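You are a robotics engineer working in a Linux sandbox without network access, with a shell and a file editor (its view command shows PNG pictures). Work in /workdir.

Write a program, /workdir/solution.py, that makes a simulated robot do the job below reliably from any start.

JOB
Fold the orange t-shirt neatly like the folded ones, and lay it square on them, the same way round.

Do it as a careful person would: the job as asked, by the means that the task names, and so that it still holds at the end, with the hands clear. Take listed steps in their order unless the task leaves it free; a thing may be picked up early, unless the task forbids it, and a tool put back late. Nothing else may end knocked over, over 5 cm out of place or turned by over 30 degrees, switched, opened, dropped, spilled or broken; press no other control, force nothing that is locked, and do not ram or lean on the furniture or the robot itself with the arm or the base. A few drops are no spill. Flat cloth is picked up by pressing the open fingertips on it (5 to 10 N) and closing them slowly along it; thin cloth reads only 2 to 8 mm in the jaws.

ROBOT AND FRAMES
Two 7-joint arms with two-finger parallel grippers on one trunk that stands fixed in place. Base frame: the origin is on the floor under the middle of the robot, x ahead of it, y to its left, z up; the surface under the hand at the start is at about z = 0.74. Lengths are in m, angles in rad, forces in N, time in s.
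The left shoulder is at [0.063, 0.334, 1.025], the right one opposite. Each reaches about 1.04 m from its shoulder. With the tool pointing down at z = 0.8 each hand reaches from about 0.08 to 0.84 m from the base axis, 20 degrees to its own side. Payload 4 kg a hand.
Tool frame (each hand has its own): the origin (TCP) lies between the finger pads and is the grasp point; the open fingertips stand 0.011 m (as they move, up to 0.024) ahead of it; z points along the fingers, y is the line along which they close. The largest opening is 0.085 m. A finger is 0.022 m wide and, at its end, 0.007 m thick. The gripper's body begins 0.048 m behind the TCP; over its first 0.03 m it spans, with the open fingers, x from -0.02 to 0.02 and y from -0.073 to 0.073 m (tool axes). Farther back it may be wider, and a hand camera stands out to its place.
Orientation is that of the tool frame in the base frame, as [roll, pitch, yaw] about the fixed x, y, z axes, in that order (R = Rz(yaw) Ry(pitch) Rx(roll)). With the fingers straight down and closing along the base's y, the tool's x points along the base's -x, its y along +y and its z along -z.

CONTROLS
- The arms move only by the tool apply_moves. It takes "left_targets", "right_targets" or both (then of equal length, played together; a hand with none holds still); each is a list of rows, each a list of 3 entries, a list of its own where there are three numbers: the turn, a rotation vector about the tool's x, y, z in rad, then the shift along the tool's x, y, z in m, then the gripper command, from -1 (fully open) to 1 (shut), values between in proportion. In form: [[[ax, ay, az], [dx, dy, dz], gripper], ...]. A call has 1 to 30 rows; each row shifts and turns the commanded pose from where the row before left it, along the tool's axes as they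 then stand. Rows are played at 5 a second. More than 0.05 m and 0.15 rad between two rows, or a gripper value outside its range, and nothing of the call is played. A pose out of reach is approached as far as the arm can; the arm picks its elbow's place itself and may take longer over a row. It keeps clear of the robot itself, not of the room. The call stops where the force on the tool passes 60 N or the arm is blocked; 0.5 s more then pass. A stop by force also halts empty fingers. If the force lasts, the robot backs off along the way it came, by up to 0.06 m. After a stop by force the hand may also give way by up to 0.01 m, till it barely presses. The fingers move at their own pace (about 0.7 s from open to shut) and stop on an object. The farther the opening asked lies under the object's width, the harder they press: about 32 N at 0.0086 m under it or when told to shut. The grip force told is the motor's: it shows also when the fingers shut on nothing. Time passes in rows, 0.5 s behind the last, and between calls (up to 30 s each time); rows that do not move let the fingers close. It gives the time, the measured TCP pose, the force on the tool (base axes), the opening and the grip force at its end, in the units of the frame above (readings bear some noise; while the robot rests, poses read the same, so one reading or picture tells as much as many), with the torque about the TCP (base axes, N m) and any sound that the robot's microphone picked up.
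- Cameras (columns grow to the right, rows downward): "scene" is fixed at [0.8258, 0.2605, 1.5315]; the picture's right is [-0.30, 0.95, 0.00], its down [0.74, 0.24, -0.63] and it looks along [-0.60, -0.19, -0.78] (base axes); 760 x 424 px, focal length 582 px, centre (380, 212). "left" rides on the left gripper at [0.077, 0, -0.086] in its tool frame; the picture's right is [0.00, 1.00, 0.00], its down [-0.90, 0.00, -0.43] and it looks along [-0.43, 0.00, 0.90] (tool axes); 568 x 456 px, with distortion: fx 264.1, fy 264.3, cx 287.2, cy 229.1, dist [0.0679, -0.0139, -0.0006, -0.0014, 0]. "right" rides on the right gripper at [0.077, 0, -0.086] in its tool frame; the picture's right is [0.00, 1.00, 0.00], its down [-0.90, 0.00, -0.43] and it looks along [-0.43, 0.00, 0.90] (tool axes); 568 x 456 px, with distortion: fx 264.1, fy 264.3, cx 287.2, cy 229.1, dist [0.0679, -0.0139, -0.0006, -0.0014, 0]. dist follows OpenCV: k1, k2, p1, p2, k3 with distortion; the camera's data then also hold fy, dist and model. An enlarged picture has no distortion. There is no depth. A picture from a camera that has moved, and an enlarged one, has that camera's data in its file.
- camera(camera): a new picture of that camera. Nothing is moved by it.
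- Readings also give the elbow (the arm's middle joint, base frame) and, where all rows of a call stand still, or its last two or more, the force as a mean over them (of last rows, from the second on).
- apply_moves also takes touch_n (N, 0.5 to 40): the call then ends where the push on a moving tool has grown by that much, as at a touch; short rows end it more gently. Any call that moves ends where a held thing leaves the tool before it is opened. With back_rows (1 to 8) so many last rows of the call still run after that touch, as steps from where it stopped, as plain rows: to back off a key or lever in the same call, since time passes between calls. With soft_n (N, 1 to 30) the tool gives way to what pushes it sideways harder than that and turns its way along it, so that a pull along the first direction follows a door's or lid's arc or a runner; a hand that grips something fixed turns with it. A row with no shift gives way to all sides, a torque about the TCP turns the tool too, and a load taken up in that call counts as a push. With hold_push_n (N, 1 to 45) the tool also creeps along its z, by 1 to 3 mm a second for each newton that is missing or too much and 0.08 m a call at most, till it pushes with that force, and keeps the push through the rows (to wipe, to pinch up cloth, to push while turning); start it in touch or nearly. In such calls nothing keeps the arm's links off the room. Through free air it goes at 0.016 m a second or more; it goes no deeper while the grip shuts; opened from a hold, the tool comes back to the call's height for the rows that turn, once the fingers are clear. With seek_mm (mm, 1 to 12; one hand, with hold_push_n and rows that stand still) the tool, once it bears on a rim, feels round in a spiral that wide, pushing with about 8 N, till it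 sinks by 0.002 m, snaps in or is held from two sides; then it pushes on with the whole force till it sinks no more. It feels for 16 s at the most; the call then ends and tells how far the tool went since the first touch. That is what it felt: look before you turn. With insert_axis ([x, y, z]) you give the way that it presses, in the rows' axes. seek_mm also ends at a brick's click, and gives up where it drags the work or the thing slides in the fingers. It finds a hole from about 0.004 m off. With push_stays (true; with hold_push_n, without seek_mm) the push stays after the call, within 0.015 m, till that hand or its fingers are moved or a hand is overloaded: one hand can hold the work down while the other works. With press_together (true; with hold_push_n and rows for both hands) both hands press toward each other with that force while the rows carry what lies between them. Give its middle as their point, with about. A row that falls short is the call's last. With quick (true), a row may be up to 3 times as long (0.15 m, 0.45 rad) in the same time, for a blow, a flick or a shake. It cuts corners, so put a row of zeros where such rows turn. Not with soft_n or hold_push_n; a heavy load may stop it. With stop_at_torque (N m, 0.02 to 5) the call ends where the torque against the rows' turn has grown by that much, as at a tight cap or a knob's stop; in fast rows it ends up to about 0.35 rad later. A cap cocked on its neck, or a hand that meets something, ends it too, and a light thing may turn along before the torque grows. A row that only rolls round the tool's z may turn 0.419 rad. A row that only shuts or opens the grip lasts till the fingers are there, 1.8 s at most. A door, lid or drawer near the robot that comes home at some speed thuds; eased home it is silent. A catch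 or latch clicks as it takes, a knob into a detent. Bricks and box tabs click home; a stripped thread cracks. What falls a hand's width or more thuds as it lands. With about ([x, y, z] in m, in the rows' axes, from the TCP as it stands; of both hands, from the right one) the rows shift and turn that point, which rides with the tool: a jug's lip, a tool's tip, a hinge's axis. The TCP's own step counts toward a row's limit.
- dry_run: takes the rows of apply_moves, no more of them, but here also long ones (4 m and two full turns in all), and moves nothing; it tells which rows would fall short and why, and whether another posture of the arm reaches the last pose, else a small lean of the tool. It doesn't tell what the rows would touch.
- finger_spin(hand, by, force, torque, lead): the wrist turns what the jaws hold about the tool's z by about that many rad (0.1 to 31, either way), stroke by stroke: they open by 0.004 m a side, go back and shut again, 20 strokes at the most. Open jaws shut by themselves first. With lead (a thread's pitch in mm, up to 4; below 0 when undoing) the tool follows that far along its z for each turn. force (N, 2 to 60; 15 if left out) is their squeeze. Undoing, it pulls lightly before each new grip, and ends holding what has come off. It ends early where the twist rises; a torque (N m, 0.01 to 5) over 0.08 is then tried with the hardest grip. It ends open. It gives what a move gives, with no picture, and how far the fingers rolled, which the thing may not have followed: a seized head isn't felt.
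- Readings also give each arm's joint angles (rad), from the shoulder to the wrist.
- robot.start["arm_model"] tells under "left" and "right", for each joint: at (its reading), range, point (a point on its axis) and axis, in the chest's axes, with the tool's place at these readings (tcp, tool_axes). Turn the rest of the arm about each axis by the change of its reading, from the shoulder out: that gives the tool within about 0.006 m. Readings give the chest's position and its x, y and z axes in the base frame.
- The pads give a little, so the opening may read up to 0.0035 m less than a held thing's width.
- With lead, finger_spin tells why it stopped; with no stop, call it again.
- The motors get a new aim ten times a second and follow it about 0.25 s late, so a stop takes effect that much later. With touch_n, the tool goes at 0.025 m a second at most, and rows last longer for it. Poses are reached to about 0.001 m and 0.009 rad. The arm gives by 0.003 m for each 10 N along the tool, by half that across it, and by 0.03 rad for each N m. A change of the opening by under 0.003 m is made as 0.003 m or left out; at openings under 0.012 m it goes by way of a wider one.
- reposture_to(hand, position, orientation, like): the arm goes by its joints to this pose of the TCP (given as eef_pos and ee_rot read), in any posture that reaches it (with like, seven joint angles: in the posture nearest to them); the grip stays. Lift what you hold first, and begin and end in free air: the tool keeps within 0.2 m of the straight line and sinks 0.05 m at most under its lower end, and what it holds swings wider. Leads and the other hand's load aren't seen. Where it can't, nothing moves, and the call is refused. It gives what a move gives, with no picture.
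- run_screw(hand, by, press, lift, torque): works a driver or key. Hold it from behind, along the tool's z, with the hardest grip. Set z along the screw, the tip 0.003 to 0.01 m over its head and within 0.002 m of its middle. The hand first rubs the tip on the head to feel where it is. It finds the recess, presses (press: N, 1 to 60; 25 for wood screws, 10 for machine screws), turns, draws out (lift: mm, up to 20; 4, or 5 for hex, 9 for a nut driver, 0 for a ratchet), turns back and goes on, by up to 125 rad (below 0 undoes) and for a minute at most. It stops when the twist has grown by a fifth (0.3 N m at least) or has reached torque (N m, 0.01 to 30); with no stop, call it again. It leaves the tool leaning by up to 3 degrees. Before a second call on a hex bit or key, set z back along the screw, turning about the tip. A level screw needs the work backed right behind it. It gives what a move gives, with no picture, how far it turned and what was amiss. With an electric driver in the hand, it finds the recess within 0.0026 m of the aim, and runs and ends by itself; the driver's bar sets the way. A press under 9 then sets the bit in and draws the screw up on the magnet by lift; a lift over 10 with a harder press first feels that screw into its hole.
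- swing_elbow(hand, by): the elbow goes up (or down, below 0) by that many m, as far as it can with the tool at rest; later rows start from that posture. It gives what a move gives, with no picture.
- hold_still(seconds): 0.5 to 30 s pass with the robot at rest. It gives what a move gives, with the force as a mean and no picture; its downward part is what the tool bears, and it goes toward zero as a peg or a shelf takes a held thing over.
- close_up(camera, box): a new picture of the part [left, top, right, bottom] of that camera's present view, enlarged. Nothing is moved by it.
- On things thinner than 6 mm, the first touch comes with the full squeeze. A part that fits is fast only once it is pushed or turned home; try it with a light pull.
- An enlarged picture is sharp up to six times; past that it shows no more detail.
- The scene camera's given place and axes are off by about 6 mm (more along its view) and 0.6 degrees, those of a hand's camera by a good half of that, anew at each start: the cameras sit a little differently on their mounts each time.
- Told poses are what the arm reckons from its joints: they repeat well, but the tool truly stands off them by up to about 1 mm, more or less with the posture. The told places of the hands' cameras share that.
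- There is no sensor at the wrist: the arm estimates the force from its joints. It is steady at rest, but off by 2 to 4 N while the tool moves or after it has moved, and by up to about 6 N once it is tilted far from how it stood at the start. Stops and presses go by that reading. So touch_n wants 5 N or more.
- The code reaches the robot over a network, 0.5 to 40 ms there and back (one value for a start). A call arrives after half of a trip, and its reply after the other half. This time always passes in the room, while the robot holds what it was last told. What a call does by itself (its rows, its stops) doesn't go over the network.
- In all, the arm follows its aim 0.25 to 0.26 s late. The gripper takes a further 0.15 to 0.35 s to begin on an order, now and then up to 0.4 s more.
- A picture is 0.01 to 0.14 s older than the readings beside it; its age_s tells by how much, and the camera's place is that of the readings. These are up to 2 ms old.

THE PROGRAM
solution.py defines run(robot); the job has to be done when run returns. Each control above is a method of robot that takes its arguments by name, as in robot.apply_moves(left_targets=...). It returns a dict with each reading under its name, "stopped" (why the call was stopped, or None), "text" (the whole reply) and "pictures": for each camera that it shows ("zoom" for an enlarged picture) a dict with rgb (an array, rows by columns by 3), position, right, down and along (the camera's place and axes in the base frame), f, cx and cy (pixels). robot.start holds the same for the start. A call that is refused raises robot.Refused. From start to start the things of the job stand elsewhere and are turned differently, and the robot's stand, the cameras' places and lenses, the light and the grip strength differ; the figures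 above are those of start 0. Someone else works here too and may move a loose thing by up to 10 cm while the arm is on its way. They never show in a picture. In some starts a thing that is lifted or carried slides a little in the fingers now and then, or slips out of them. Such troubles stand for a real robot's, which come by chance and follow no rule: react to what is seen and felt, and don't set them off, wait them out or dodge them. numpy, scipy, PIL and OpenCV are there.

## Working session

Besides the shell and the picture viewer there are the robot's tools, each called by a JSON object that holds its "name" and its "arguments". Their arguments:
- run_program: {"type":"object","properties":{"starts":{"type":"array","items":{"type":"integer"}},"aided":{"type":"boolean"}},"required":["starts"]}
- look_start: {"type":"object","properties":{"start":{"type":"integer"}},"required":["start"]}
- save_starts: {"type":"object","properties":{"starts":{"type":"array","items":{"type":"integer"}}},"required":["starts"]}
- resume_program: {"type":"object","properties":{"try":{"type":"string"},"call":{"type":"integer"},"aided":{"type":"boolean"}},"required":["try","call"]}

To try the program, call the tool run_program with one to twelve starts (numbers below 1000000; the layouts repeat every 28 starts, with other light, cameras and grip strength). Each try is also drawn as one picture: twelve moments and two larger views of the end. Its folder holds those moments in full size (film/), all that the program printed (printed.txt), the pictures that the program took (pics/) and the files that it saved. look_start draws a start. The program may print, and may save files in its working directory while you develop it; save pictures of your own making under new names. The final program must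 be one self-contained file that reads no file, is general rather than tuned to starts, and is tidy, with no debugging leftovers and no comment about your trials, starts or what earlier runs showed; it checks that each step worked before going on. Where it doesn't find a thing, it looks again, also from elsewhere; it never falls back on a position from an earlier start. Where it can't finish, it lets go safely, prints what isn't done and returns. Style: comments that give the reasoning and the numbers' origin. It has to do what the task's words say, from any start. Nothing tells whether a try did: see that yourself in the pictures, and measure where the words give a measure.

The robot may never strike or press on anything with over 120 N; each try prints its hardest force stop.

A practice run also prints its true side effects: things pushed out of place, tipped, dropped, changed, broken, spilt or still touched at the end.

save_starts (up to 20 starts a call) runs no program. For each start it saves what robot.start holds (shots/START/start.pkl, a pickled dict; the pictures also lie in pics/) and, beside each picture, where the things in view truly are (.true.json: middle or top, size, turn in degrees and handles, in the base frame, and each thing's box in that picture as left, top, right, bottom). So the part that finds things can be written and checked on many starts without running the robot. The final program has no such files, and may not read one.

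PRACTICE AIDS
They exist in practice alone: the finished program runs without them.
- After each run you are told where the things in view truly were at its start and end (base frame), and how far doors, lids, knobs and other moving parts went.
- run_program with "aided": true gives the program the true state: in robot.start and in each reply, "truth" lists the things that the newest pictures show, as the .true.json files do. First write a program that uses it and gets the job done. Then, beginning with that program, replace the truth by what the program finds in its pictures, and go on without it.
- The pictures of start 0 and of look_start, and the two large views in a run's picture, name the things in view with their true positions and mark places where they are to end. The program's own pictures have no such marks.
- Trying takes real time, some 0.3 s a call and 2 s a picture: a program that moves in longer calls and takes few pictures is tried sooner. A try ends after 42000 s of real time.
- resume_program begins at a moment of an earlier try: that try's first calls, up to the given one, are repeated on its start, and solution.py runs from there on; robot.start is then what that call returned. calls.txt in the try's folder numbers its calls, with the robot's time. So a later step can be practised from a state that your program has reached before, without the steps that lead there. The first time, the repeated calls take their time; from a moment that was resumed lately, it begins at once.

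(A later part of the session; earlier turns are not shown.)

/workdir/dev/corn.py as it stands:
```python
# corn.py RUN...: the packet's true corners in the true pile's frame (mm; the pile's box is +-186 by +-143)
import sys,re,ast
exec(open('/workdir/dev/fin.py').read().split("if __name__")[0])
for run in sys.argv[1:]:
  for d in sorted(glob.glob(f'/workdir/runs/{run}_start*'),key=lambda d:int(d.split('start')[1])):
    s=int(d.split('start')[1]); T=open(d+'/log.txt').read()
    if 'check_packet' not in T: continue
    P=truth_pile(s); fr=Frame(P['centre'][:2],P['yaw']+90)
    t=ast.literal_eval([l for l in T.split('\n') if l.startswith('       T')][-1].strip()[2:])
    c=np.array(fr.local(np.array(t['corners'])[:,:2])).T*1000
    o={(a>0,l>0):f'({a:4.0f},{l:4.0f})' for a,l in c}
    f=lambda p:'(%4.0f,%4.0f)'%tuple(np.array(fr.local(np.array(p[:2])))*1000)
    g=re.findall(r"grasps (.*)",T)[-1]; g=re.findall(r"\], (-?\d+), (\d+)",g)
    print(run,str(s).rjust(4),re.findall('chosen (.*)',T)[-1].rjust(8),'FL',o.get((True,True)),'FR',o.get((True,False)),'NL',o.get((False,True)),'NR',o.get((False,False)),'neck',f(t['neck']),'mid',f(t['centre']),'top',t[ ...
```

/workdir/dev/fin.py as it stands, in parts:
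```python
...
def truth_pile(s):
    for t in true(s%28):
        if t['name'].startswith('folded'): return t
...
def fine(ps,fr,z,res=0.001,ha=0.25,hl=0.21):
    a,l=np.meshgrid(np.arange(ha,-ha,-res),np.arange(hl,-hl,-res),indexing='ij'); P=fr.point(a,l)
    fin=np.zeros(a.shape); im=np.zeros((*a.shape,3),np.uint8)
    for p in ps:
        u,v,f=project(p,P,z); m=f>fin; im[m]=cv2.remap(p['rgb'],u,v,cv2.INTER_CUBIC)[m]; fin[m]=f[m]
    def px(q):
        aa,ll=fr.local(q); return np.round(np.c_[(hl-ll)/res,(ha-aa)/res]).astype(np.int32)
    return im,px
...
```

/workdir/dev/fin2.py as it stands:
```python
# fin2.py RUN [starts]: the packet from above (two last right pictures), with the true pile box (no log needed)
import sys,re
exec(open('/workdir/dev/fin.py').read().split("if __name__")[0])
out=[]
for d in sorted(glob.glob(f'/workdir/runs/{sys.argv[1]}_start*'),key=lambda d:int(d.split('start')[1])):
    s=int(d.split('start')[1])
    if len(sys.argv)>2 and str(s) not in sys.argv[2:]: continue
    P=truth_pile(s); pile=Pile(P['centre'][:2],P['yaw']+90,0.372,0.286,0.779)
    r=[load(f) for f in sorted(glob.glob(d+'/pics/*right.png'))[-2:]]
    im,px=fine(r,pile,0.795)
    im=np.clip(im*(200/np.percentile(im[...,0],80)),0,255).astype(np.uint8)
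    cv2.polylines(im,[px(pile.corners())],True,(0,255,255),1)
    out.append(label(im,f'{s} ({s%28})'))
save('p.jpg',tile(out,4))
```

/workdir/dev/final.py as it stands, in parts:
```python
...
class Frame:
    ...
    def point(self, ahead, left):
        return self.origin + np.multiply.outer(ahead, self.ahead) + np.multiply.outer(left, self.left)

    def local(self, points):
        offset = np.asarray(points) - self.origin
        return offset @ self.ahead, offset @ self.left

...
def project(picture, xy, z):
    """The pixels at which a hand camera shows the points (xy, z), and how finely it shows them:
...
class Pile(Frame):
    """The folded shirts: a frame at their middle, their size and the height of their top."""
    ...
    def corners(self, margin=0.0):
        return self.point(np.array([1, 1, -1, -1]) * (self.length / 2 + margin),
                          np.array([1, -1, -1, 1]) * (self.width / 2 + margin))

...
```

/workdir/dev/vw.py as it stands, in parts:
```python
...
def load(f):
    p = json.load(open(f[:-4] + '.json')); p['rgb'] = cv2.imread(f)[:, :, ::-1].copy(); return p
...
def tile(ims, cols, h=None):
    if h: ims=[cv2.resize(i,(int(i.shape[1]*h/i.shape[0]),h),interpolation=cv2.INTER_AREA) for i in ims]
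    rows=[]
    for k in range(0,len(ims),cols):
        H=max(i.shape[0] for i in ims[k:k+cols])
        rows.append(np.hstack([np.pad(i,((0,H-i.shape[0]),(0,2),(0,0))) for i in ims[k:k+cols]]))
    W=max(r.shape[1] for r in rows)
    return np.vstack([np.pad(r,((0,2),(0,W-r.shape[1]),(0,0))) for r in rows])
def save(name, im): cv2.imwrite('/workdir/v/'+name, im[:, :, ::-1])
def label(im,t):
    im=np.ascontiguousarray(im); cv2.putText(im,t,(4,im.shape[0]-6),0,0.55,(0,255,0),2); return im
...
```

{"name": "run_program", "arguments": {"starts": [4071,4075,4079,4074,4062,4064,4066,4072,4078,4082,4085,4087], "aided": true}}

```text
start 4071: the program ran to its end; ended at 277 s after 153 calls; force stops 0; side effects: none; picture: runs/042_start4071/film.png
truly, at the start (base frame, m): orange t-shirt middle [0.61, 0.335, 0.764], its own corners (two of the hem, then the upper outer ends) [[0.457, 0.43, 0.742], [0.395, 0.339, 0.755], [0.661, 0.145, 0.741], [0.54, 0.424, 0.775]], the middle of its top edge [0.764, 0.332, 0.742], 27% lying open; folded orange t-shirt middle [0.615, -0.103, 0.769], turned -99.0 degrees; folded orange t-shirt middle [0.618, -0.113, 0.749], turned -101.0 degrees
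truly, at the end (base frame, m): orange t-shirt middle [0.615, -0.099, 0.79], its own corners (two of the hem, then the upper outer ends) [[0.78, -0.049, 0.781], [0.731, -0.193, 0.791], [0.666, -0.084, 0.796], [0.696, -0.075, 0.78]], the middle of its top edge [0.789, -0.142, 0.781], 30% lying open; folded orange t-shirt middle [0.615, -0.103, 0.769], turned -99.0 degrees
The shirt lies folded on the pile.

start 4075: the program ran to its end; ended at 264 s after 150 calls; force stops 0; side effects: none; picture: runs/042_start4075/film.png
truly, at the start (base frame, m): orange t-shirt middle [0.57, 0.497, 0.764], its own corners (two of the hem, then the upper outer ends) [[0.425, 0.603, 0.742], [0.356, 0.517, 0.755], [0.607, 0.304, 0.741], [0.507, 0.591, 0.775]], the middle of its top edge [0.724, 0.483, 0.742], 27% lying open; folded orange t-shirt middle [0.604, 0.052, 0.769], turned -80.0 degrees; folded orange t-shirt middle [0.609, 0.053, 0.749], turned -83.0 degrees
truly, at the end (base frame, m): orange t-shirt middle [0.593, 0.058, 0.791], its own corners (two of the hem, then the upper outer ends) [[0.721, 0.151, 0.781], [0.727, 0.033, 0.781], [0.63, 0.101, 0.795], [0.666, 0.094, 0.78]], the middle of its top edge [0.773, 0.076, 0.781], 31% lying open
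The shirt lies folded on the pile.

start 4079: the program ran to its end; ended at 286 s after 159 calls; force stops 0; side effects: none; picture: runs/042_start4079/film.png
truly, at the start (base frame, m): orange t-shirt middle [0.466, 0.391, 0.764], its own corners (two of the hem, then the upper outer ends) [[0.308, 0.475, 0.742], [0.252, 0.38, 0.755], [0.531, 0.205, 0.741], [0.391, 0.474, 0.775]], the middle of its top edge [0.621, 0.399, 0.742], 27% lying open; folded orange t-shirt middle [0.524, -0.039, 0.769], turned -91.0 degrees; folded orange t-shirt middle [0.53, -0.049, 0.749], turned -94.0 degrees
truly, at the end (base frame, m): orange t-shirt middle [0.509, -0.041, 0.791], its own corners (two of the hem, then the upper outer ends) [[0.643, 0.016, 0.781], [0.626, -0.129, 0.79], [0.549, -0.029, 0.798], [0.577, -0.015, 0.78]], the middle of its top edge [0.69, -0.051, 0.781], 30% lying open; folded orange t-shirt middle [0.524, -0.039, 0.769], turned -91.0 degrees
The shirt lies folded on the pile.

start 4074: the program ran to its end; ended at 266 s after 152 calls; force stops 0; side effects: none; picture: runs/042_start4074/film.png
truly, at the start (base frame, m): orange t-shirt middle [0.508, -0.006, 0.764], its own corners (two of the hem, then the upper outer ends) [[0.359, 0.094, 0.742], [0.294, 0.005, 0.755], [0.553, -0.197, 0.741], [0.441, 0.085, 0.775]], the middle of its top edge [0.662, -0.013, 0.742], 27% lying open; folded orange t-shirt middle [0.53, -0.454, 0.769], turned -69.0 degrees; folded orange t-shirt middle [0.534, -0.464, 0.749], turned -72.0 degrees
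truly, at the end (base frame, m): orange t-shirt middle [0.515, -0.463, 0.793], its own corners (two of the hem, then the upper outer ends) [[0.622, -0.345, 0.782], [0.648, -0.44, 0.781], [0.587, -0.481, 0.78], [0.585, -0.477, 0.805]], the middle of its top edge [0.676, -0.392, 0.781], 29% lying open; folded orange t-shirt middle [0.53, -0.454, 0.769], turned -69.0 degrees
Not done: the shirt lies on the pile, but stands out over its edges.

start 4062: the program ran to its end; ended at 249 s after 146 calls; force stops 0; side effects: none; picture: runs/042_start4062/film.png
truly, at the start (base frame, m): orange t-shirt middle [0.569, 0.113, 0.764], its own corners (two of the hem, then the upper outer ends) [[0.41, 0.195, 0.742], [0.355, 0.1, 0.755], [0.636, -0.072, 0.741], [0.493, 0.196, 0.775]], the middle of its top edge [0.723, 0.124, 0.742], 27% lying open; folded orange t-shirt middle [0.58, -0.353, 0.769], turned -73.0 degrees; folded orange t-shirt middle [0.584, -0.359, 0.749], turned -76.0 degrees
truly, at the end (base frame, m): orange t-shirt middle [0.565, -0.365, 0.792], its own corners (two of the hem, then the upper outer ends) [[0.684, -0.262, 0.781], [0.701, -0.372, 0.789], [0.644, -0.357, 0.78], [0.627, -0.395, 0.805]], the middle of its top edge [0.725, -0.297, 0.781], 28% lying open; folded orange t-shirt middle [0.58, -0.353, 0.769], turned -73.0 degrees
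The shirt lies folded on the pile.

start 4064: the program ran to its end; ended at 263 s after 149 calls; force stops 0; side effects: none; picture: runs/042_start4064/film.png
truly, at the start (base frame, m): orange t-shirt middle [0.478, 0.056, 0.764], its own corners (two of the hem, then the upper outer ends) [[0.327, 0.153, 0.742], [0.264, 0.064, 0.754], [0.526, -0.135, 0.741], [0.41, 0.145, 0.775]], the middle of its top edge [0.632, 0.05, 0.742], 27% lying open; folded orange t-shirt middle [0.488, -0.363, 0.769], turned -76.0 degrees; folded orange t-shirt middle [0.493, -0.366, 0.749], turned -79.0 degrees
truly, at the end (base frame, m): orange t-shirt middle [0.477, -0.368, 0.791], its own corners (two of the hem, then the upper outer ends) [[0.605, -0.264, 0.781], [0.62, -0.356, 0.782], [0.534, -0.362, 0.781], [0.533, -0.396, 0.805]], the middle of its top edge [0.648, -0.319, 0.781], 29% lying open; folded orange t-shirt middle [0.488, -0.363, 0.769], turned -76.0 degrees
The shirt lies folded on the pile.

start 4066: the program ran to its end; ended at 247 s after 146 calls; force stops 0; side effects: none; picture: runs/042_start4066/film.png
truly, at the start (base frame, m): orange t-shirt middle [0.519, 0.134, 0.764], its own corners (two of the hem, then the upper outer ends) [[0.373, 0.239, 0.742], [0.305, 0.153, 0.755], [0.557, -0.059, 0.741], [0.455, 0.227, 0.775]], the middle of its top edge [0.672, 0.121, 0.742], 27% lying open; folded orange t-shirt middle [0.578, -0.305, 0.769], turned -73.0 degrees; folded orange t-shirt middle [0.582, -0.312, 0.749], turned -76.0 degrees
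truly, at the end (base frame, m): orange t-shirt middle [0.569, -0.31, 0.793], its own corners (two of the hem, then the upper outer ends) [[0.687, -0.209, 0.781], [0.697, -0.302, 0.783], [0.641, -0.317, 0.78], [0.635, -0.325, 0.805]], the middle of its top edge [0.738, -0.245, 0.781], 29% lying open; folded orange t-shirt middle [0.578, -0.305, 0.769], turned -73.0 degrees
The shirt lies folded on the pile.

start 4072: the program ran to its end; ended at 261 s after 148 calls; force stops 0; side effects: none; picture: runs/042_start4072/film.png
truly, at the start (base frame, m): orange t-shirt middle [0.484, 0.038, 0.764], its own corners (two of the hem, then the upper outer ends) [[0.342, 0.148, 0.742], [0.271, 0.064, 0.755], [0.516, -0.156, 0.741], [0.424, 0.133, 0.775]], the middle of its top edge [0.637, 0.02, 0.742], 27% lying open; folded orange t-shirt middle [0.505, -0.408, 0.769], turned -102.0 degrees; folded orange t-shirt middle [0.506, -0.414, 0.749], turned -105.0 degrees
truly, at the end (base frame, m): orange t-shirt middle [0.498, -0.411, 0.792], its own corners (two of the hem, then the upper outer ends) [[0.649, -0.333, 0.785], [0.616, -0.454, 0.79], [0.575, -0.437, 0.78], [0.536, -0.456, 0.801]], the middle of its top edge [0.678, -0.442, 0.781], 29% lying open; folded orange t-shirt middle [0.505, -0.408, 0.769], turned -102.0 degrees
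The shirt lies folded on the pile.

start 4078: the program ran to its end; ended at 270 s after 152 calls; force stops 0; side effects: none; picture: runs/042_start4078/film.png
truly, at the start (base frame, m): orange t-shirt middle [0.544, 0.0, 0.764], its own corners (two of the hem, then the upper outer ends) [[0.406, 0.116, 0.742], [0.332, 0.035, 0.755], [0.568, -0.195, 0.741], [0.487, 0.098, 0.775]], the middle of its top edge [0.696, -0.024, 0.742], 27% lying open; folded orange t-shirt middle [0.564, -0.453, 0.769], turned -83.0 degrees; folded orange t-shirt middle [0.569, -0.453, 0.749], turned -85.0 degrees
truly, at the end (base frame, m): orange t-shirt middle [0.551, -0.459, 0.792], its own corners (two of the hem, then the upper outer ends) [[0.687, -0.371, 0.785], [0.688, -0.495, 0.78], [0.624, -0.485, 0.78], [0.616, -0.482, 0.803]], the middle of its top edge [0.723, -0.422, 0.781], 29% lying open; folded orange t-shirt middle [0.564, -0.453, 0.769], turned -83.0 degrees
Not done: the shirt lies on the pile, but stands out over its edges.

start 4082: the program ran to its end; ended at 256 s after 146 calls; force stops 0; side effects: none; picture: runs/042_start4082/film.png
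truly, at the start (base frame, m): orange t-shirt middle [0.476, 0.006, 0.764], its own corners (two of the hem, then the upper outer ends) [[0.317, 0.089, 0.742], [0.262, -0.007, 0.755], [0.543, -0.179, 0.741], [0.4, 0.089, 0.775]], the middle of its top edge [0.63, 0.016, 0.742], 27% lying open; folded orange t-shirt middle [0.5, -0.43, 0.769], turned -85.0 degrees; folded orange t-shirt middle [0.505, -0.433, 0.749], turned -87.0 degrees
truly, at the end (base frame, m): orange t-shirt middle [0.482, -0.438, 0.793], its own corners (two of the hem, then the upper outer ends) [[0.629, -0.327, 0.781], [0.611, -0.428, 0.782], [0.545, -0.46, 0.78], [0.537, -0.463, 0.805]], the middle of its top edge [0.658, -0.428, 0.781], 28% lying open; folded orange t-shirt middle [0.5, -0.43, 0.769], turned -85.0 degrees
The shirt lies folded on the pile.

start 4085: the program ran to its end; ended at 247 s after 147 calls; force stops 0; side effects: none; picture: runs/042_start4085/film.png
truly, at the start (base frame, m): orange t-shirt middle [0.568, 0.157, 0.764], its own corners (two of the hem, then the upper outer ends) [[0.412, 0.247, 0.742], [0.354, 0.154, 0.755], [0.626, -0.031, 0.741], [0.495, 0.243, 0.775]], the middle of its top edge [0.722, 0.16, 0.742], 27% lying open; folded orange t-shirt middle [0.56, -0.287, 0.769], turned -92.0 degrees; folded orange t-shirt middle [0.566, -0.298, 0.749], turned -94.0 degrees
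truly, at the end (base frame, m): orange t-shirt middle [0.552, -0.29, 0.792], its own corners (two of the hem, then the upper outer ends) [[0.702, -0.21, 0.781], [0.691, -0.324, 0.781], [0.619, -0.313, 0.78], [0.6, -0.331, 0.8]], the middle of its top edge [0.733, -0.28, 0.781], 29% lying open; folded orange t-shirt middle [0.56, -0.287, 0.769], turned -92.0 degrees
The shirt lies folded on the pile.

start 4087: the program ran to its end; ended at 255 s after 147 calls; force stops 0; side effects: none; picture: runs/042_start4087/film.png
truly, at the start (base frame, m): orange t-shirt middle [0.514, 0.156, 0.764], its own corners (two of the hem, then the upper outer ends) [[0.362, 0.252, 0.742], [0.299, 0.161, 0.755], [0.564, -0.034, 0.741], [0.445, 0.245, 0.775]], the middle of its top edge [0.668, 0.153, 0.742], 27% lying open; folded orange t-shirt middle [0.505, -0.284, 0.769], turned -81.0 degrees; folded orange t-shirt middle [0.51, -0.282, 0.749], turned -84.0 degrees
truly, at the end (base frame, m): orange t-shirt middle [0.492, -0.289, 0.793], its own corners (two of the hem, then the upper outer ends) [[0.612, -0.17, 0.781], [0.613, -0.273, 0.781], [0.568, -0.275, 0.78], [0.521, -0.322, 0.803]], the middle of its top edge [0.67, -0.252, 0.781], 29% lying open; folded orange t-shirt middle [0.505, -0.284, 0.769], turned -81.0 degrees
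The shirt lies folded on the pile.
```

```bash
cd /workdir; python dev/corn.py 042 | cut -c1-190; python dev/fin2.py 042; grep -c 'out of reach' runs/042*/log.txt
```

```text
042 4062   1 left FL ( 136, 139) FR ( 155,-139) NL (-181, 125) NR (-175,-125) neck ( 155,  11) mid ( -18,  -7) top 0.824 [('0', '0'), ('18', '3')] mine (  -4,  -2)
042 4064   1 left FL ( 145, 143) FR ( 158,-135) NL (-181, 132) NR (-177,-125) neck ( 166,   4) mid ( -12,  -2) top 0.815 [('2', '0'), ('2', '0')] mine (  -3,   2)
042 4066   1 left FL ( 150, 151) FR ( 156,-143) NL (-171, 138) NR (-154,-125) neck ( 171,  11) mid ( -10,  -2) top 0.834 [('1', '0'), ('1', '0')] mine (  -2,   2)
042 4071  -1 left FL ( 165, 154) FR ( 143,-151) NL (-151, 143) NR (-171,-129) neck ( 178, -11) mid (  -1,   4) top 0.823 [('0', '0'), ('12', '21')] mine (  -2,   2)
042 4072   1 left FL ( 148, 150) FR ( 172,-146) NL (-174, 128) NR (-175,-114) neck ( 176,   3) mid (  -6,  -4) top 0.821 [('0', '0'), ('0', '0')] mine (  -4,  -2)
042 4074  1 right FL ( 142, 146) FR ( 130,-141) NL (-184, 133) NR (-174,-121) neck ( 159,   6) mid ( -17,  -3) top 0.825 [('1', '0'), ('1', '0')] mine (  -3,   4)
042 4075  -1 left FL ( 149, 164) FR ( 153,-144) NL (-165, 138) NR (-179,-126) neck ( 171,  -6) mid ( -10,   8) top 0.818 [('0', '0'), ('0', '3')] mine (  -4,   3)
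042 4078  1 right FL ( 139, 153) FR ( 137,-152) NL (-186, 126) NR (-134,-145) neck ( 162,  11) mid ( -14,  -4) top 0.824 [('1', '3'), ('1', '0')] mine (  -5,   4)
042 4079 -1 right FL ( 156, 144) FR ( 149,-148) NL (-175, 125) NR (-189,-133) neck ( 166,  -9) mid ( -15,  -2) top 0.826 [('0', '15'), ('0', '0')] mine (  -3,  -2)
042 4082  1 right FL ( 135, 143) FR ( 137,-145) NL (-173, 136) NR (-193,-106) neck ( 158, -12) mid ( -19,  -6) top 0.823 [('1', '0'), ('1', '0')] mine (  -3,   1)
042 4085   1 left FL ( 139, 149) FR ( 163,-140) NL (-177, 126) NR (-167,-120) neck ( 173,  13) mid (  -8,  -3) top 0.823 [('0', '0'), ('18', '3')] mine (  -1,   3)
042 4087   1 left FL ( 138, 147) FR ( 164,-136) NL (-176, 140) NR (-186,-102) neck ( 168,   6) mid ( -14,  -3) top 0.822 [('-2', '0'), ('-2', '0')] mine (  -3,   2)
runs/042_start4062/log.txt:1
runs/042_start4064/log.txt:1
runs/042_start4066/log.txt:0
runs/042_start4071/log.txt:0
runs/042_start4072/log.txt:0
runs/042_start4074/log.txt:1
runs/042_start4075/log.txt:0
runs/042_start4078/log.txt:0
runs/042_start4079/log.txt:0
runs/042_start4082/log.txt:0
runs/042_start4085/log.txt:0
runs/042_start4087/log.txt:0
```

View /workdir/v/p.jpg

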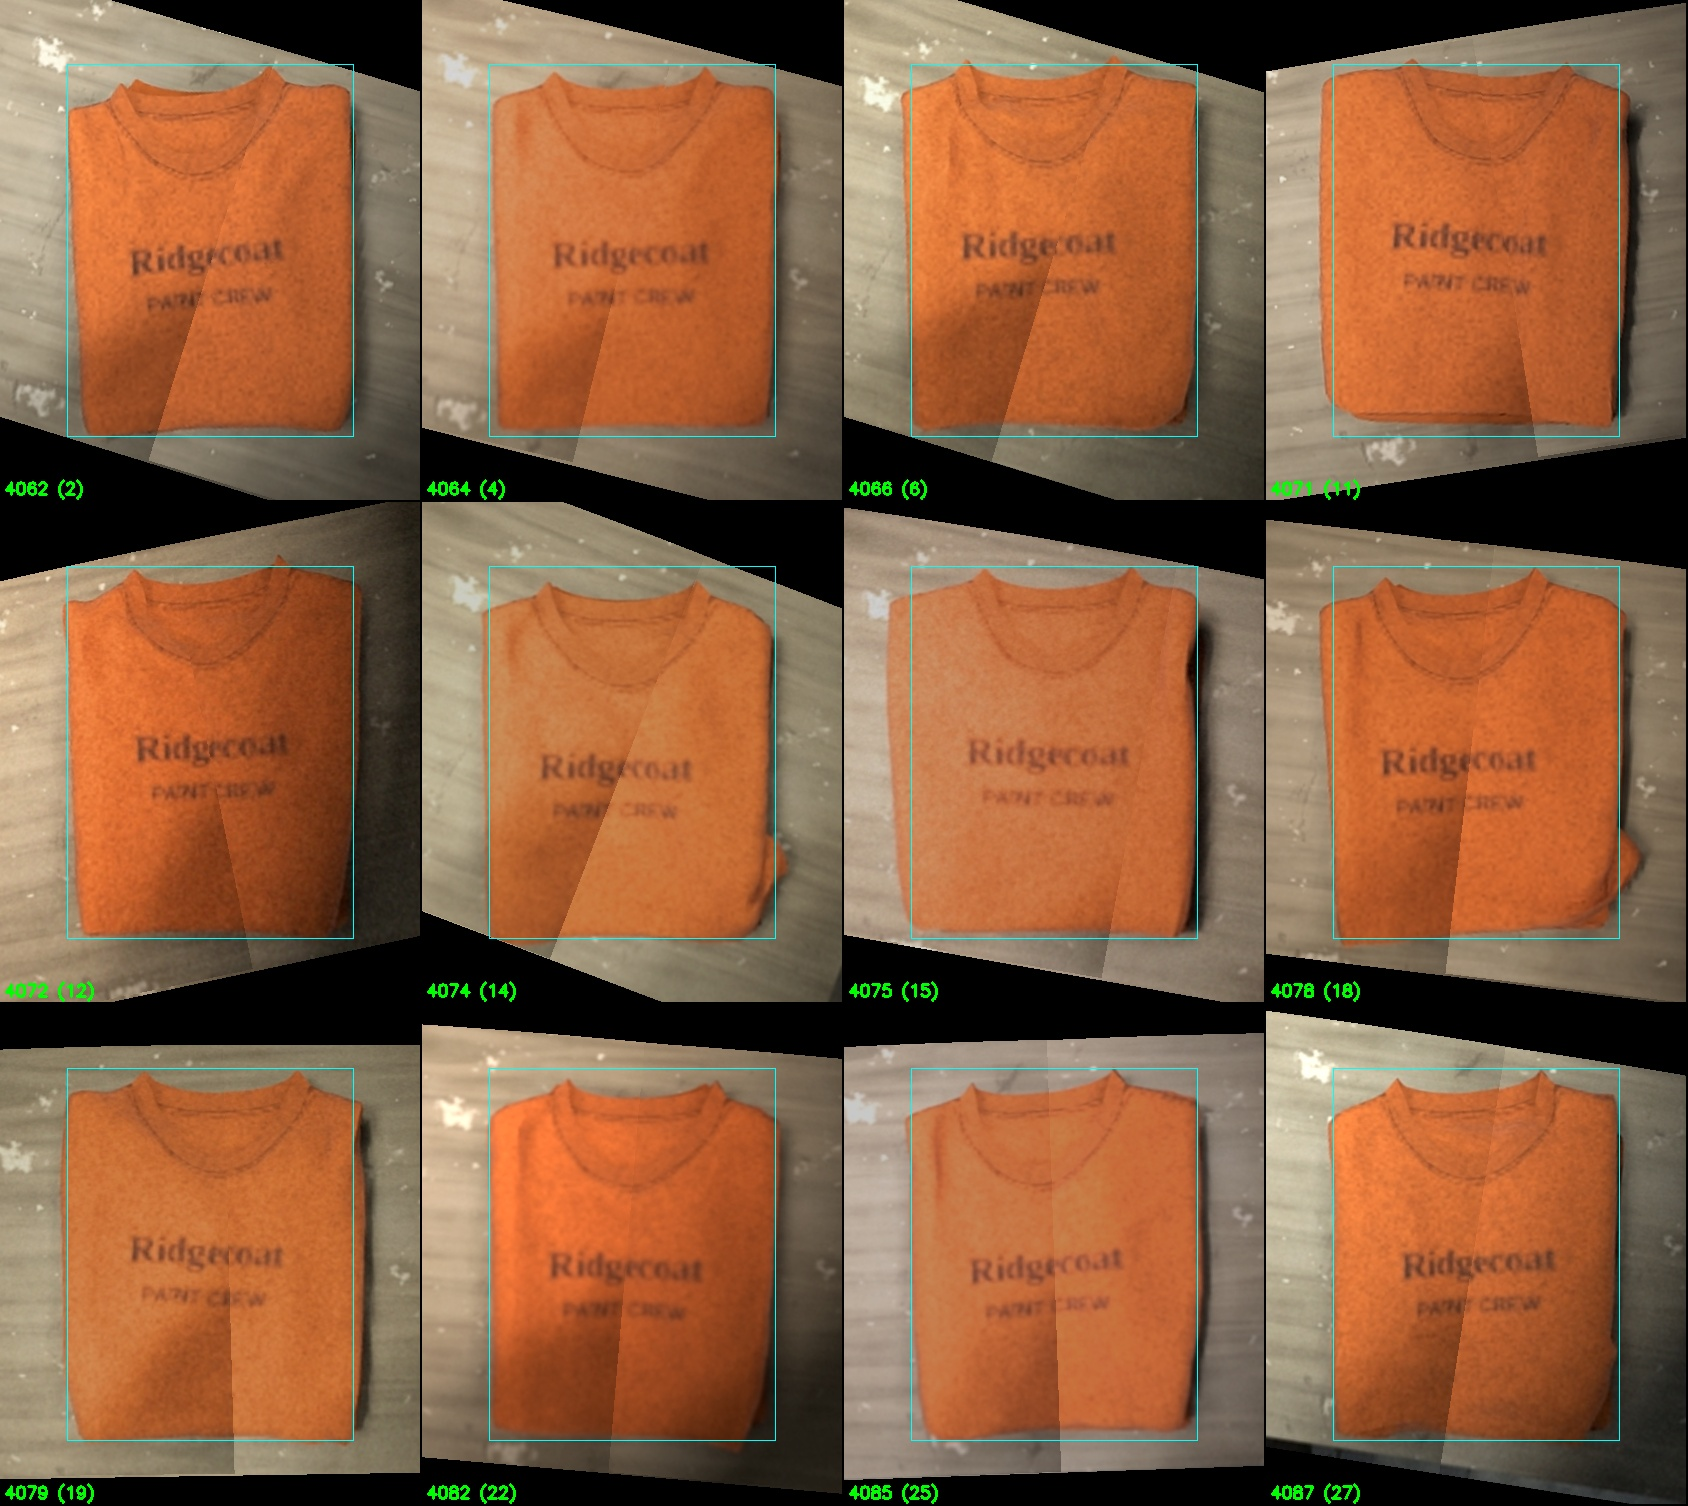

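```bash
cd /workdir; ls runs/042_start4078/pics | grep png | tail -16; cat > dev/legs.py <<'E'
import sys,glob,cv2,numpy as np
rows=[]
for d in sys.argv[1:]:
    fs=sorted(glob.glob(f'/workdir/runs/{d}/pics/*.png'))[-11:-2]
    ims=[]
    for f in fs:
        if 'scene' in f and False: continue
        im=cv2.imread(f); im=cv2.resize(im,(int(im.shape[1]*400/im.shape[0]),400)); cv2.putText(im,d[-4:]+' '+f.split('/')[-1],(5,20),0,0.6,(0,255,0),2); ims.append(im)
    rows+= [np.hstack(ims[i:i+3]) for i in (3,6)]
w=max(r.shape[1] for r in rows)
cv2.imwrite('/workdir/v/p.jpg',np.vstack([np.pad(r,((0,0),(0,w-r.shape[1]),(0,0))) for r in rows]))
E
python dev/legs.py 042_start4078 042_start4074; for s in 4078 4074 4082; do grep -A40 'chosen' runs/042_start$s/log.txt | grep '^#' | grep -v camera | head -5 | cut -c1-200; done
```

```text
142_left.png
145_left.png
147_left.png
154_right.png
155_left.png
159_scene.png
160_left.png
161_right.png
163_scene.png
164_left.png
165_right.png
167_scene.png
168_left.png
169_right.png
174_right.png
176_right.png
#130 [ 3789s] t=248.2 apply25 l [0.404, -0.466, 1.222] w=0.0069 F=[3.4, 0.5, -3.6] r [0.669, -0.426, 1.258] w=0.0064 F=[-2.0, -0.3, -1.5] 
#134 [ 3959s] t=251.5 apply11 l [0.422, -0.627, 1.015] w=0.0069 F=[2.4, 0.3, -3.0] r [0.694, -0.591, 1.062] w=0.0064 F=[-2.6, -1.0, -1.8] 
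#138 [ 4097s] t=255.7 apply16 l [0.384, -0.355, 0.821] w=0.0064 F=[2.1, -1.5, -2.5] r [0.659, -0.324, 0.821] w=0.0069 F=[-1.7, -1.1, 1.2] 
#142 [ 4144s] t=257.5 apply6 l [0.38, -0.324, 0.855] w=0.0357 F=[-0.3, -1.8, -2.4] r [0.655, -0.294, 0.856] w=0.0347 F=[1.0, 0.2, -2.1] 
#143 [ 4150s] t=259.3 apply6 l [0.38, -0.105, 0.936] w=0.0357 F=[0.6, -0.7, -3.2] r [0.655, -0.295, 0.936] w=0.0347 F=[0.5, -0.1, -2.0] 
#130 [ 3748s] t=243.7 apply30 l [0.379, -0.502, 1.213] w=0.0059 F=[3.1, 0.0, -2.4] r [0.627, -0.401, 1.258] w=0.0067 F=[-3.3, -1.1, 0.6] 
#134 [ 3907s] t=246.7 apply11 l [0.423, -0.638, 1.016] w=0.0059 F=[3.2, 1.9, -2.2] r [0.683, -0.559, 1.063] w=0.0067 F=[-2.9, -0.9, -1.4] 
#138 [ 4041s] t=250.6 apply17 l [0.334, -0.394, 0.82] w=0.0056 F=[-0.4, -0.8, 0.5] r [0.589, -0.307, 0.82] w=0.0067 F=[-0.7, -0.1, 0.6] 
#142 [ 4092s] t=252.4 apply6 l [0.323, -0.364, 0.852] w=0.0356 F=[2.2, 1.2, -2.7] r [0.579, -0.278, 0.855] w=0.0347 F=[0.1, 1.5, 0.3] 
#143 [ 4100s] t=254.9 apply6 l [0.322, -0.145, 0.932] w=0.0356 F=[-0.2, 0.1, -2.5] r [0.578, -0.279, 0.934] w=0.0347 F=[1.4, -0.4, -0.2] 
#128 [ 3055s] t=236.9 apply27 l [0.34, -0.44, 1.221] w=0.0068 F=[3.6, 2.1, -0.9] r [0.604, -0.414, 1.261] w=0.0072 F=[-3.5, 0.6, -2.9] 
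#132 [ 3197s] t=239.8 apply11 l [0.348, -0.606, 1.024] w=0.0068 F=[1.9, 2.5, -0.6] r [0.616, -0.578, 1.064] w=0.0072 F=[-2.3, 2.2, -1.9] 
#136 [ 3453s] t=243.7 apply16 l [0.328, -0.327, 0.819] w=0.0068 F=[2.2, -0.9, 2.0] r [0.594, -0.308, 0.821] w=0.0072 F=[-3.1, 0.8, 0.7] 
#140 [ 3664s] t=246.3 apply6 l [0.326, -0.296, 0.852] w=0.0348 F=[-0.8, 1.8, 0.5] r [0.592, -0.279, 0.856] w=0.0352 F=[-1.8, 0.7, -1.4] 
#141 [ 3694s] t=248.2 apply6 l [0.326, -0.076, 0.932] w=0.0348 F=[-0.9, 0.8, 0.1] r [0.591, -0.279, 0.936] w=0.0352 F=[-2.7, -0.4, -1.6] 
```

View /workdir/v/p.jpg

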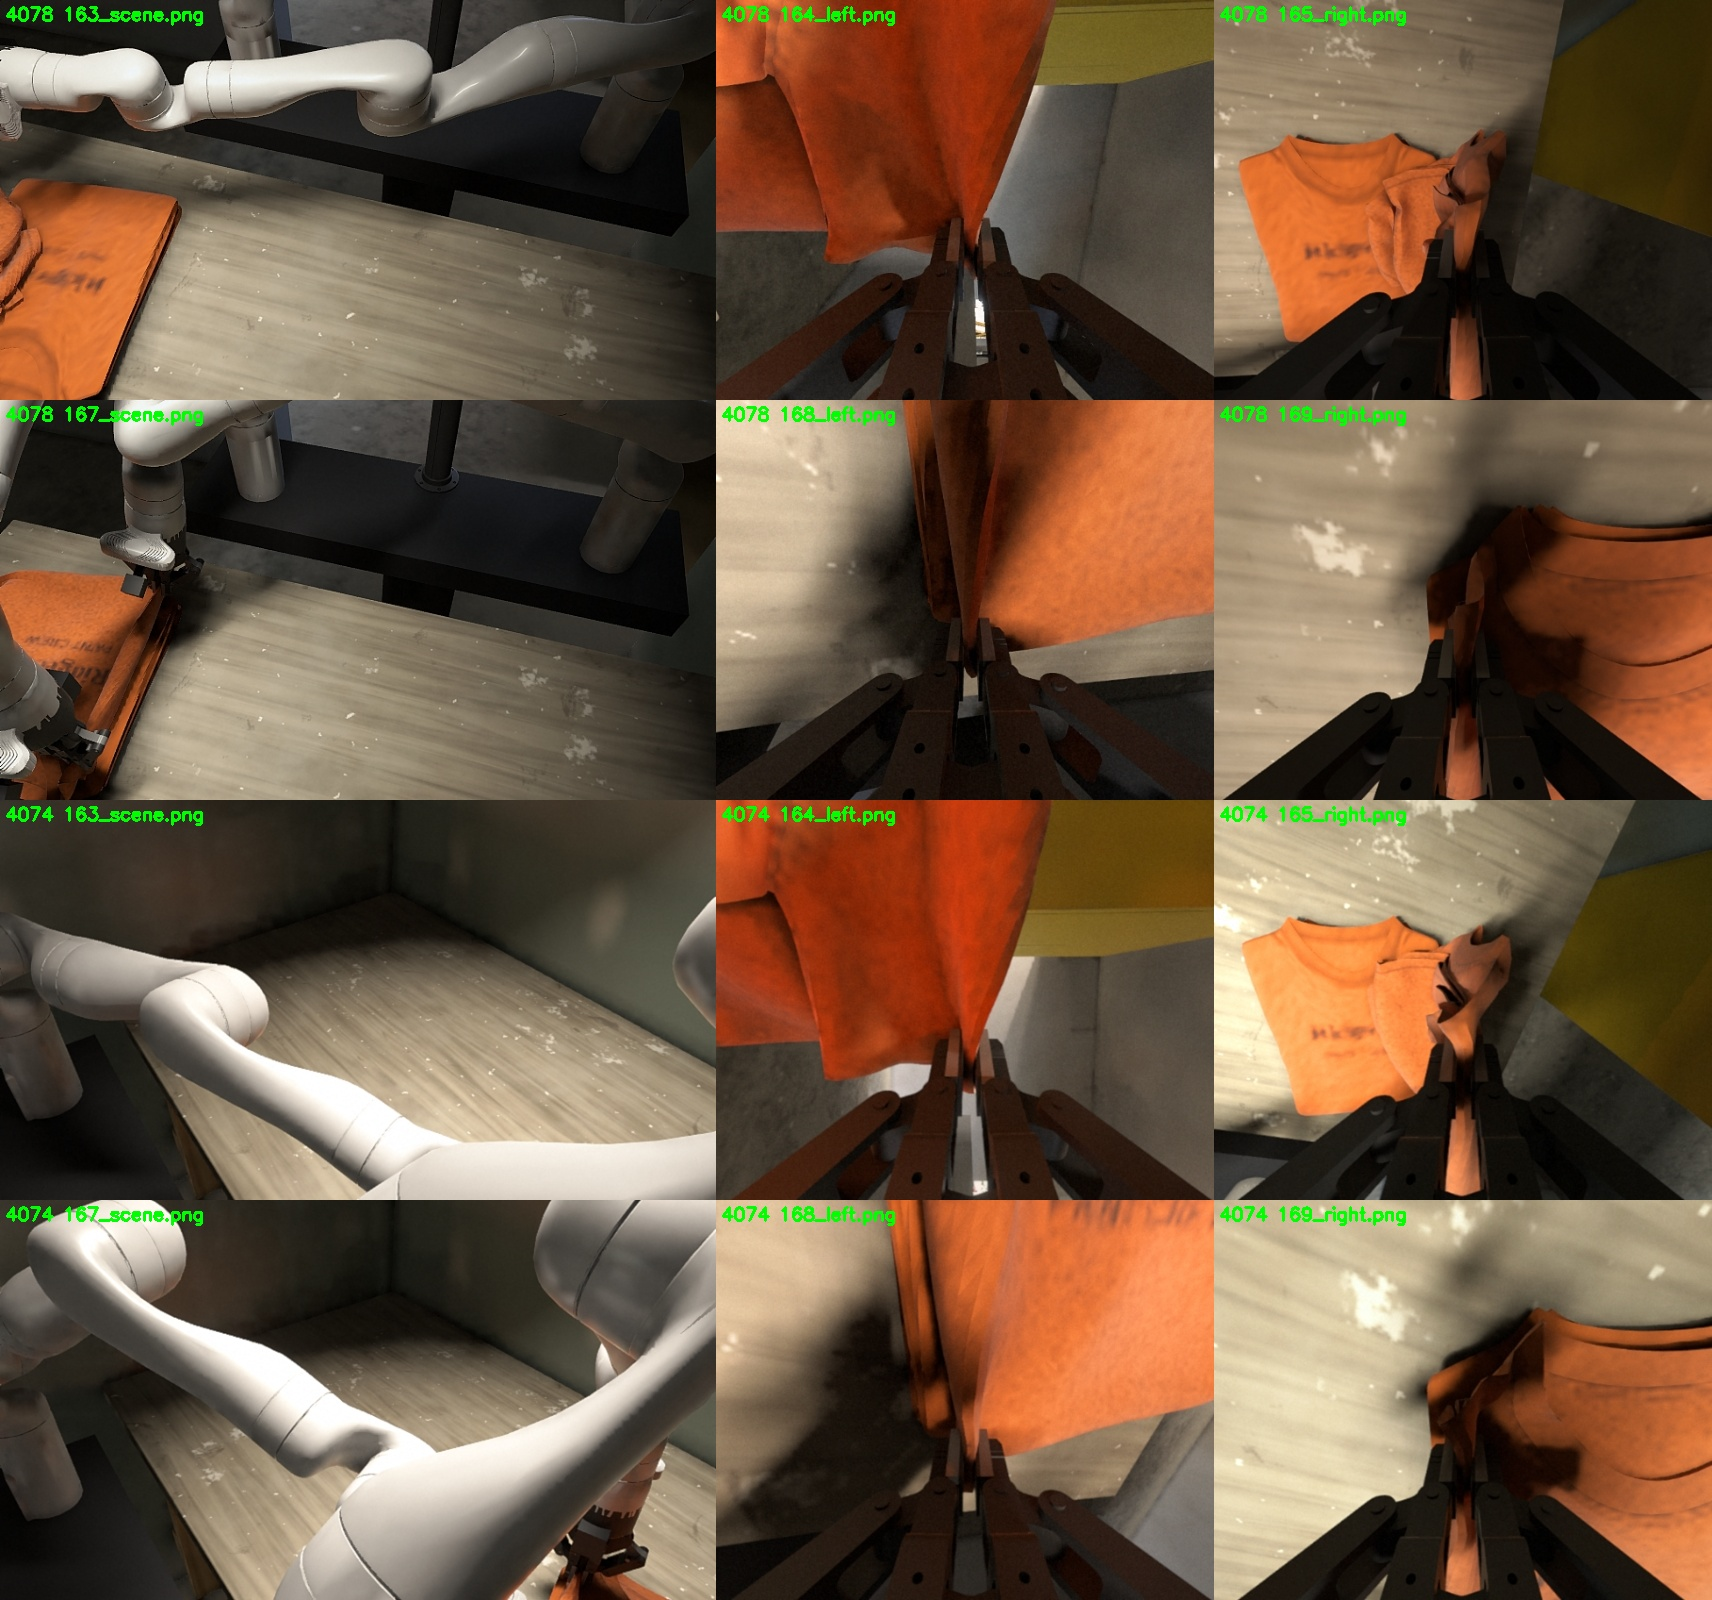

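```bash
cd /workdir; ls runs/042_start4078/film; cat > /tmp/z.py <<'E'
import sys,re
exec(open('/workdir/dev/fin.py').read().split("if __name__")[0])
out=[]
for d in sys.argv[1:]:
    s=int(d.split('start')[1]); d='/workdir/runs/'+d
    P=truth_pile(s); pile=Pile(P['centre'][:2],P['yaw']+90,0.372,0.286,0.779)
    for f in sorted(glob.glob(d+'/pics/*right.png'))[-2:]:
        p=load(f); u,v,_=project(p,pile.point(-0.11,-0.13)[None],0.78); u,v=int(u[0]),int(v[0])
        im=p['rgb'][max(0,v-60):v+60,max(0,u-60):u+60]; im=cv2.resize(im,(480,480),interpolation=cv2.INTER_CUBIC)
        im=np.clip(im*(220/np.percentile(im[...,0],90)),0,255).astype(np.uint8)
        out.append(label(im,f'{s} {np.round(pile.local(np.array(p["position"][:2])),2)}'))
save('p.jpg',tile(out,4))
E
python /tmp/z.py 042_start4078 042_start4074 039_start4058 038_start3044 042_start4082 039_start4046
```

```text
00_0s.png
01_28s.png
02_48s.png
03_73s.png
04_94s.png
05_116s.png
06_143s.png
07_171s.png
08_192s.png
09_233s.png
10_252s.png
11_270s.png
```

View /workdir/v/p.jpg

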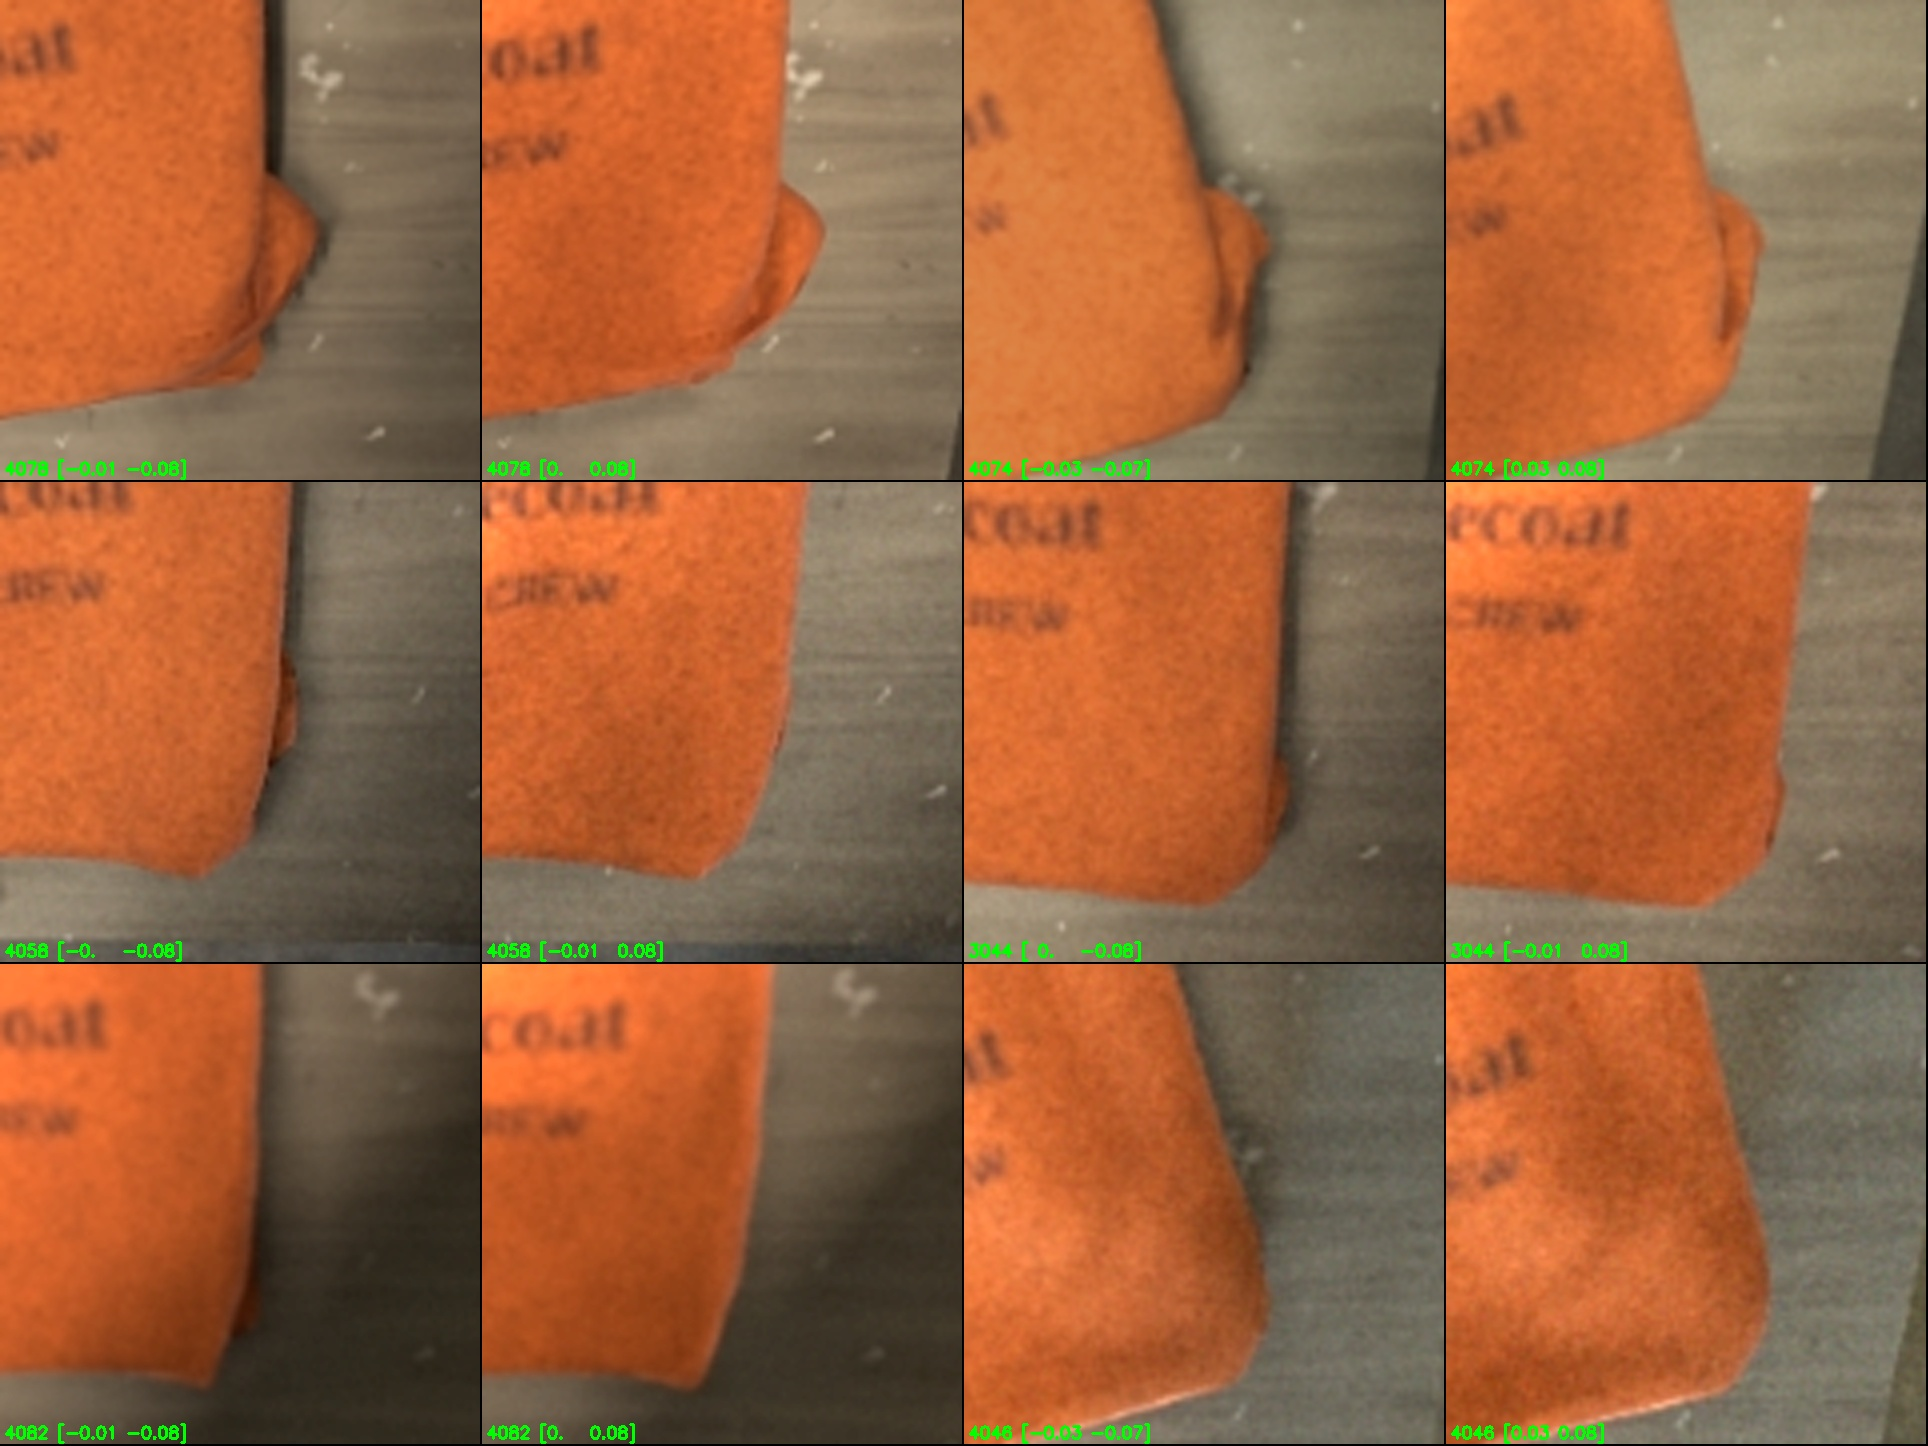

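```bash
cd /workdir; cat > /tmp/z2.py <<'E'
import sys,re
exec(open('/workdir/dev/fin.py').read().split("if __name__")[0])
out=[]
for d in sorted(glob.glob('/workdir/runs/0[34][0-9]_start*')):
    s=int(d.split('start')[1]); run=d.split('/')[-1][:3]
    if s%28 not in (10,13,14,16,18,20,21,22,26) or int(run)<29: continue
    P=truth_pile(s); pile=Pile(P['centre'][:2],P['yaw']+90,0.372,0.286,0.779)
    fs=sorted(glob.glob(d+'/pics/*right.png'))
    if len(fs)<20: continue
    r=[load(f) for f in fs[-2:]]
    try: im,px=fine(r,pile,0.795)
    except Exception as e: continue
    im=np.clip(im*(200/np.percentile(im[...,0],80)),0,255).astype(np.uint8)
    cv2.polylines(im,[px(pile.corners())],True,(0,255,255),1)
    out.append(label(cv2.resize(im,None,fx=0.7,fy=0.7,interpolation=cv2.INTER_AREA),f'{run} {s} ({s%28})'))
print(len(out))
save('p.jpg',tile(out,6))
E
python /tmp/z2.py; ls dev/old
```

```text
30
src_025
src_026
src_030
src_035
src_036
src_038
src_039
src_042
src_strip
```

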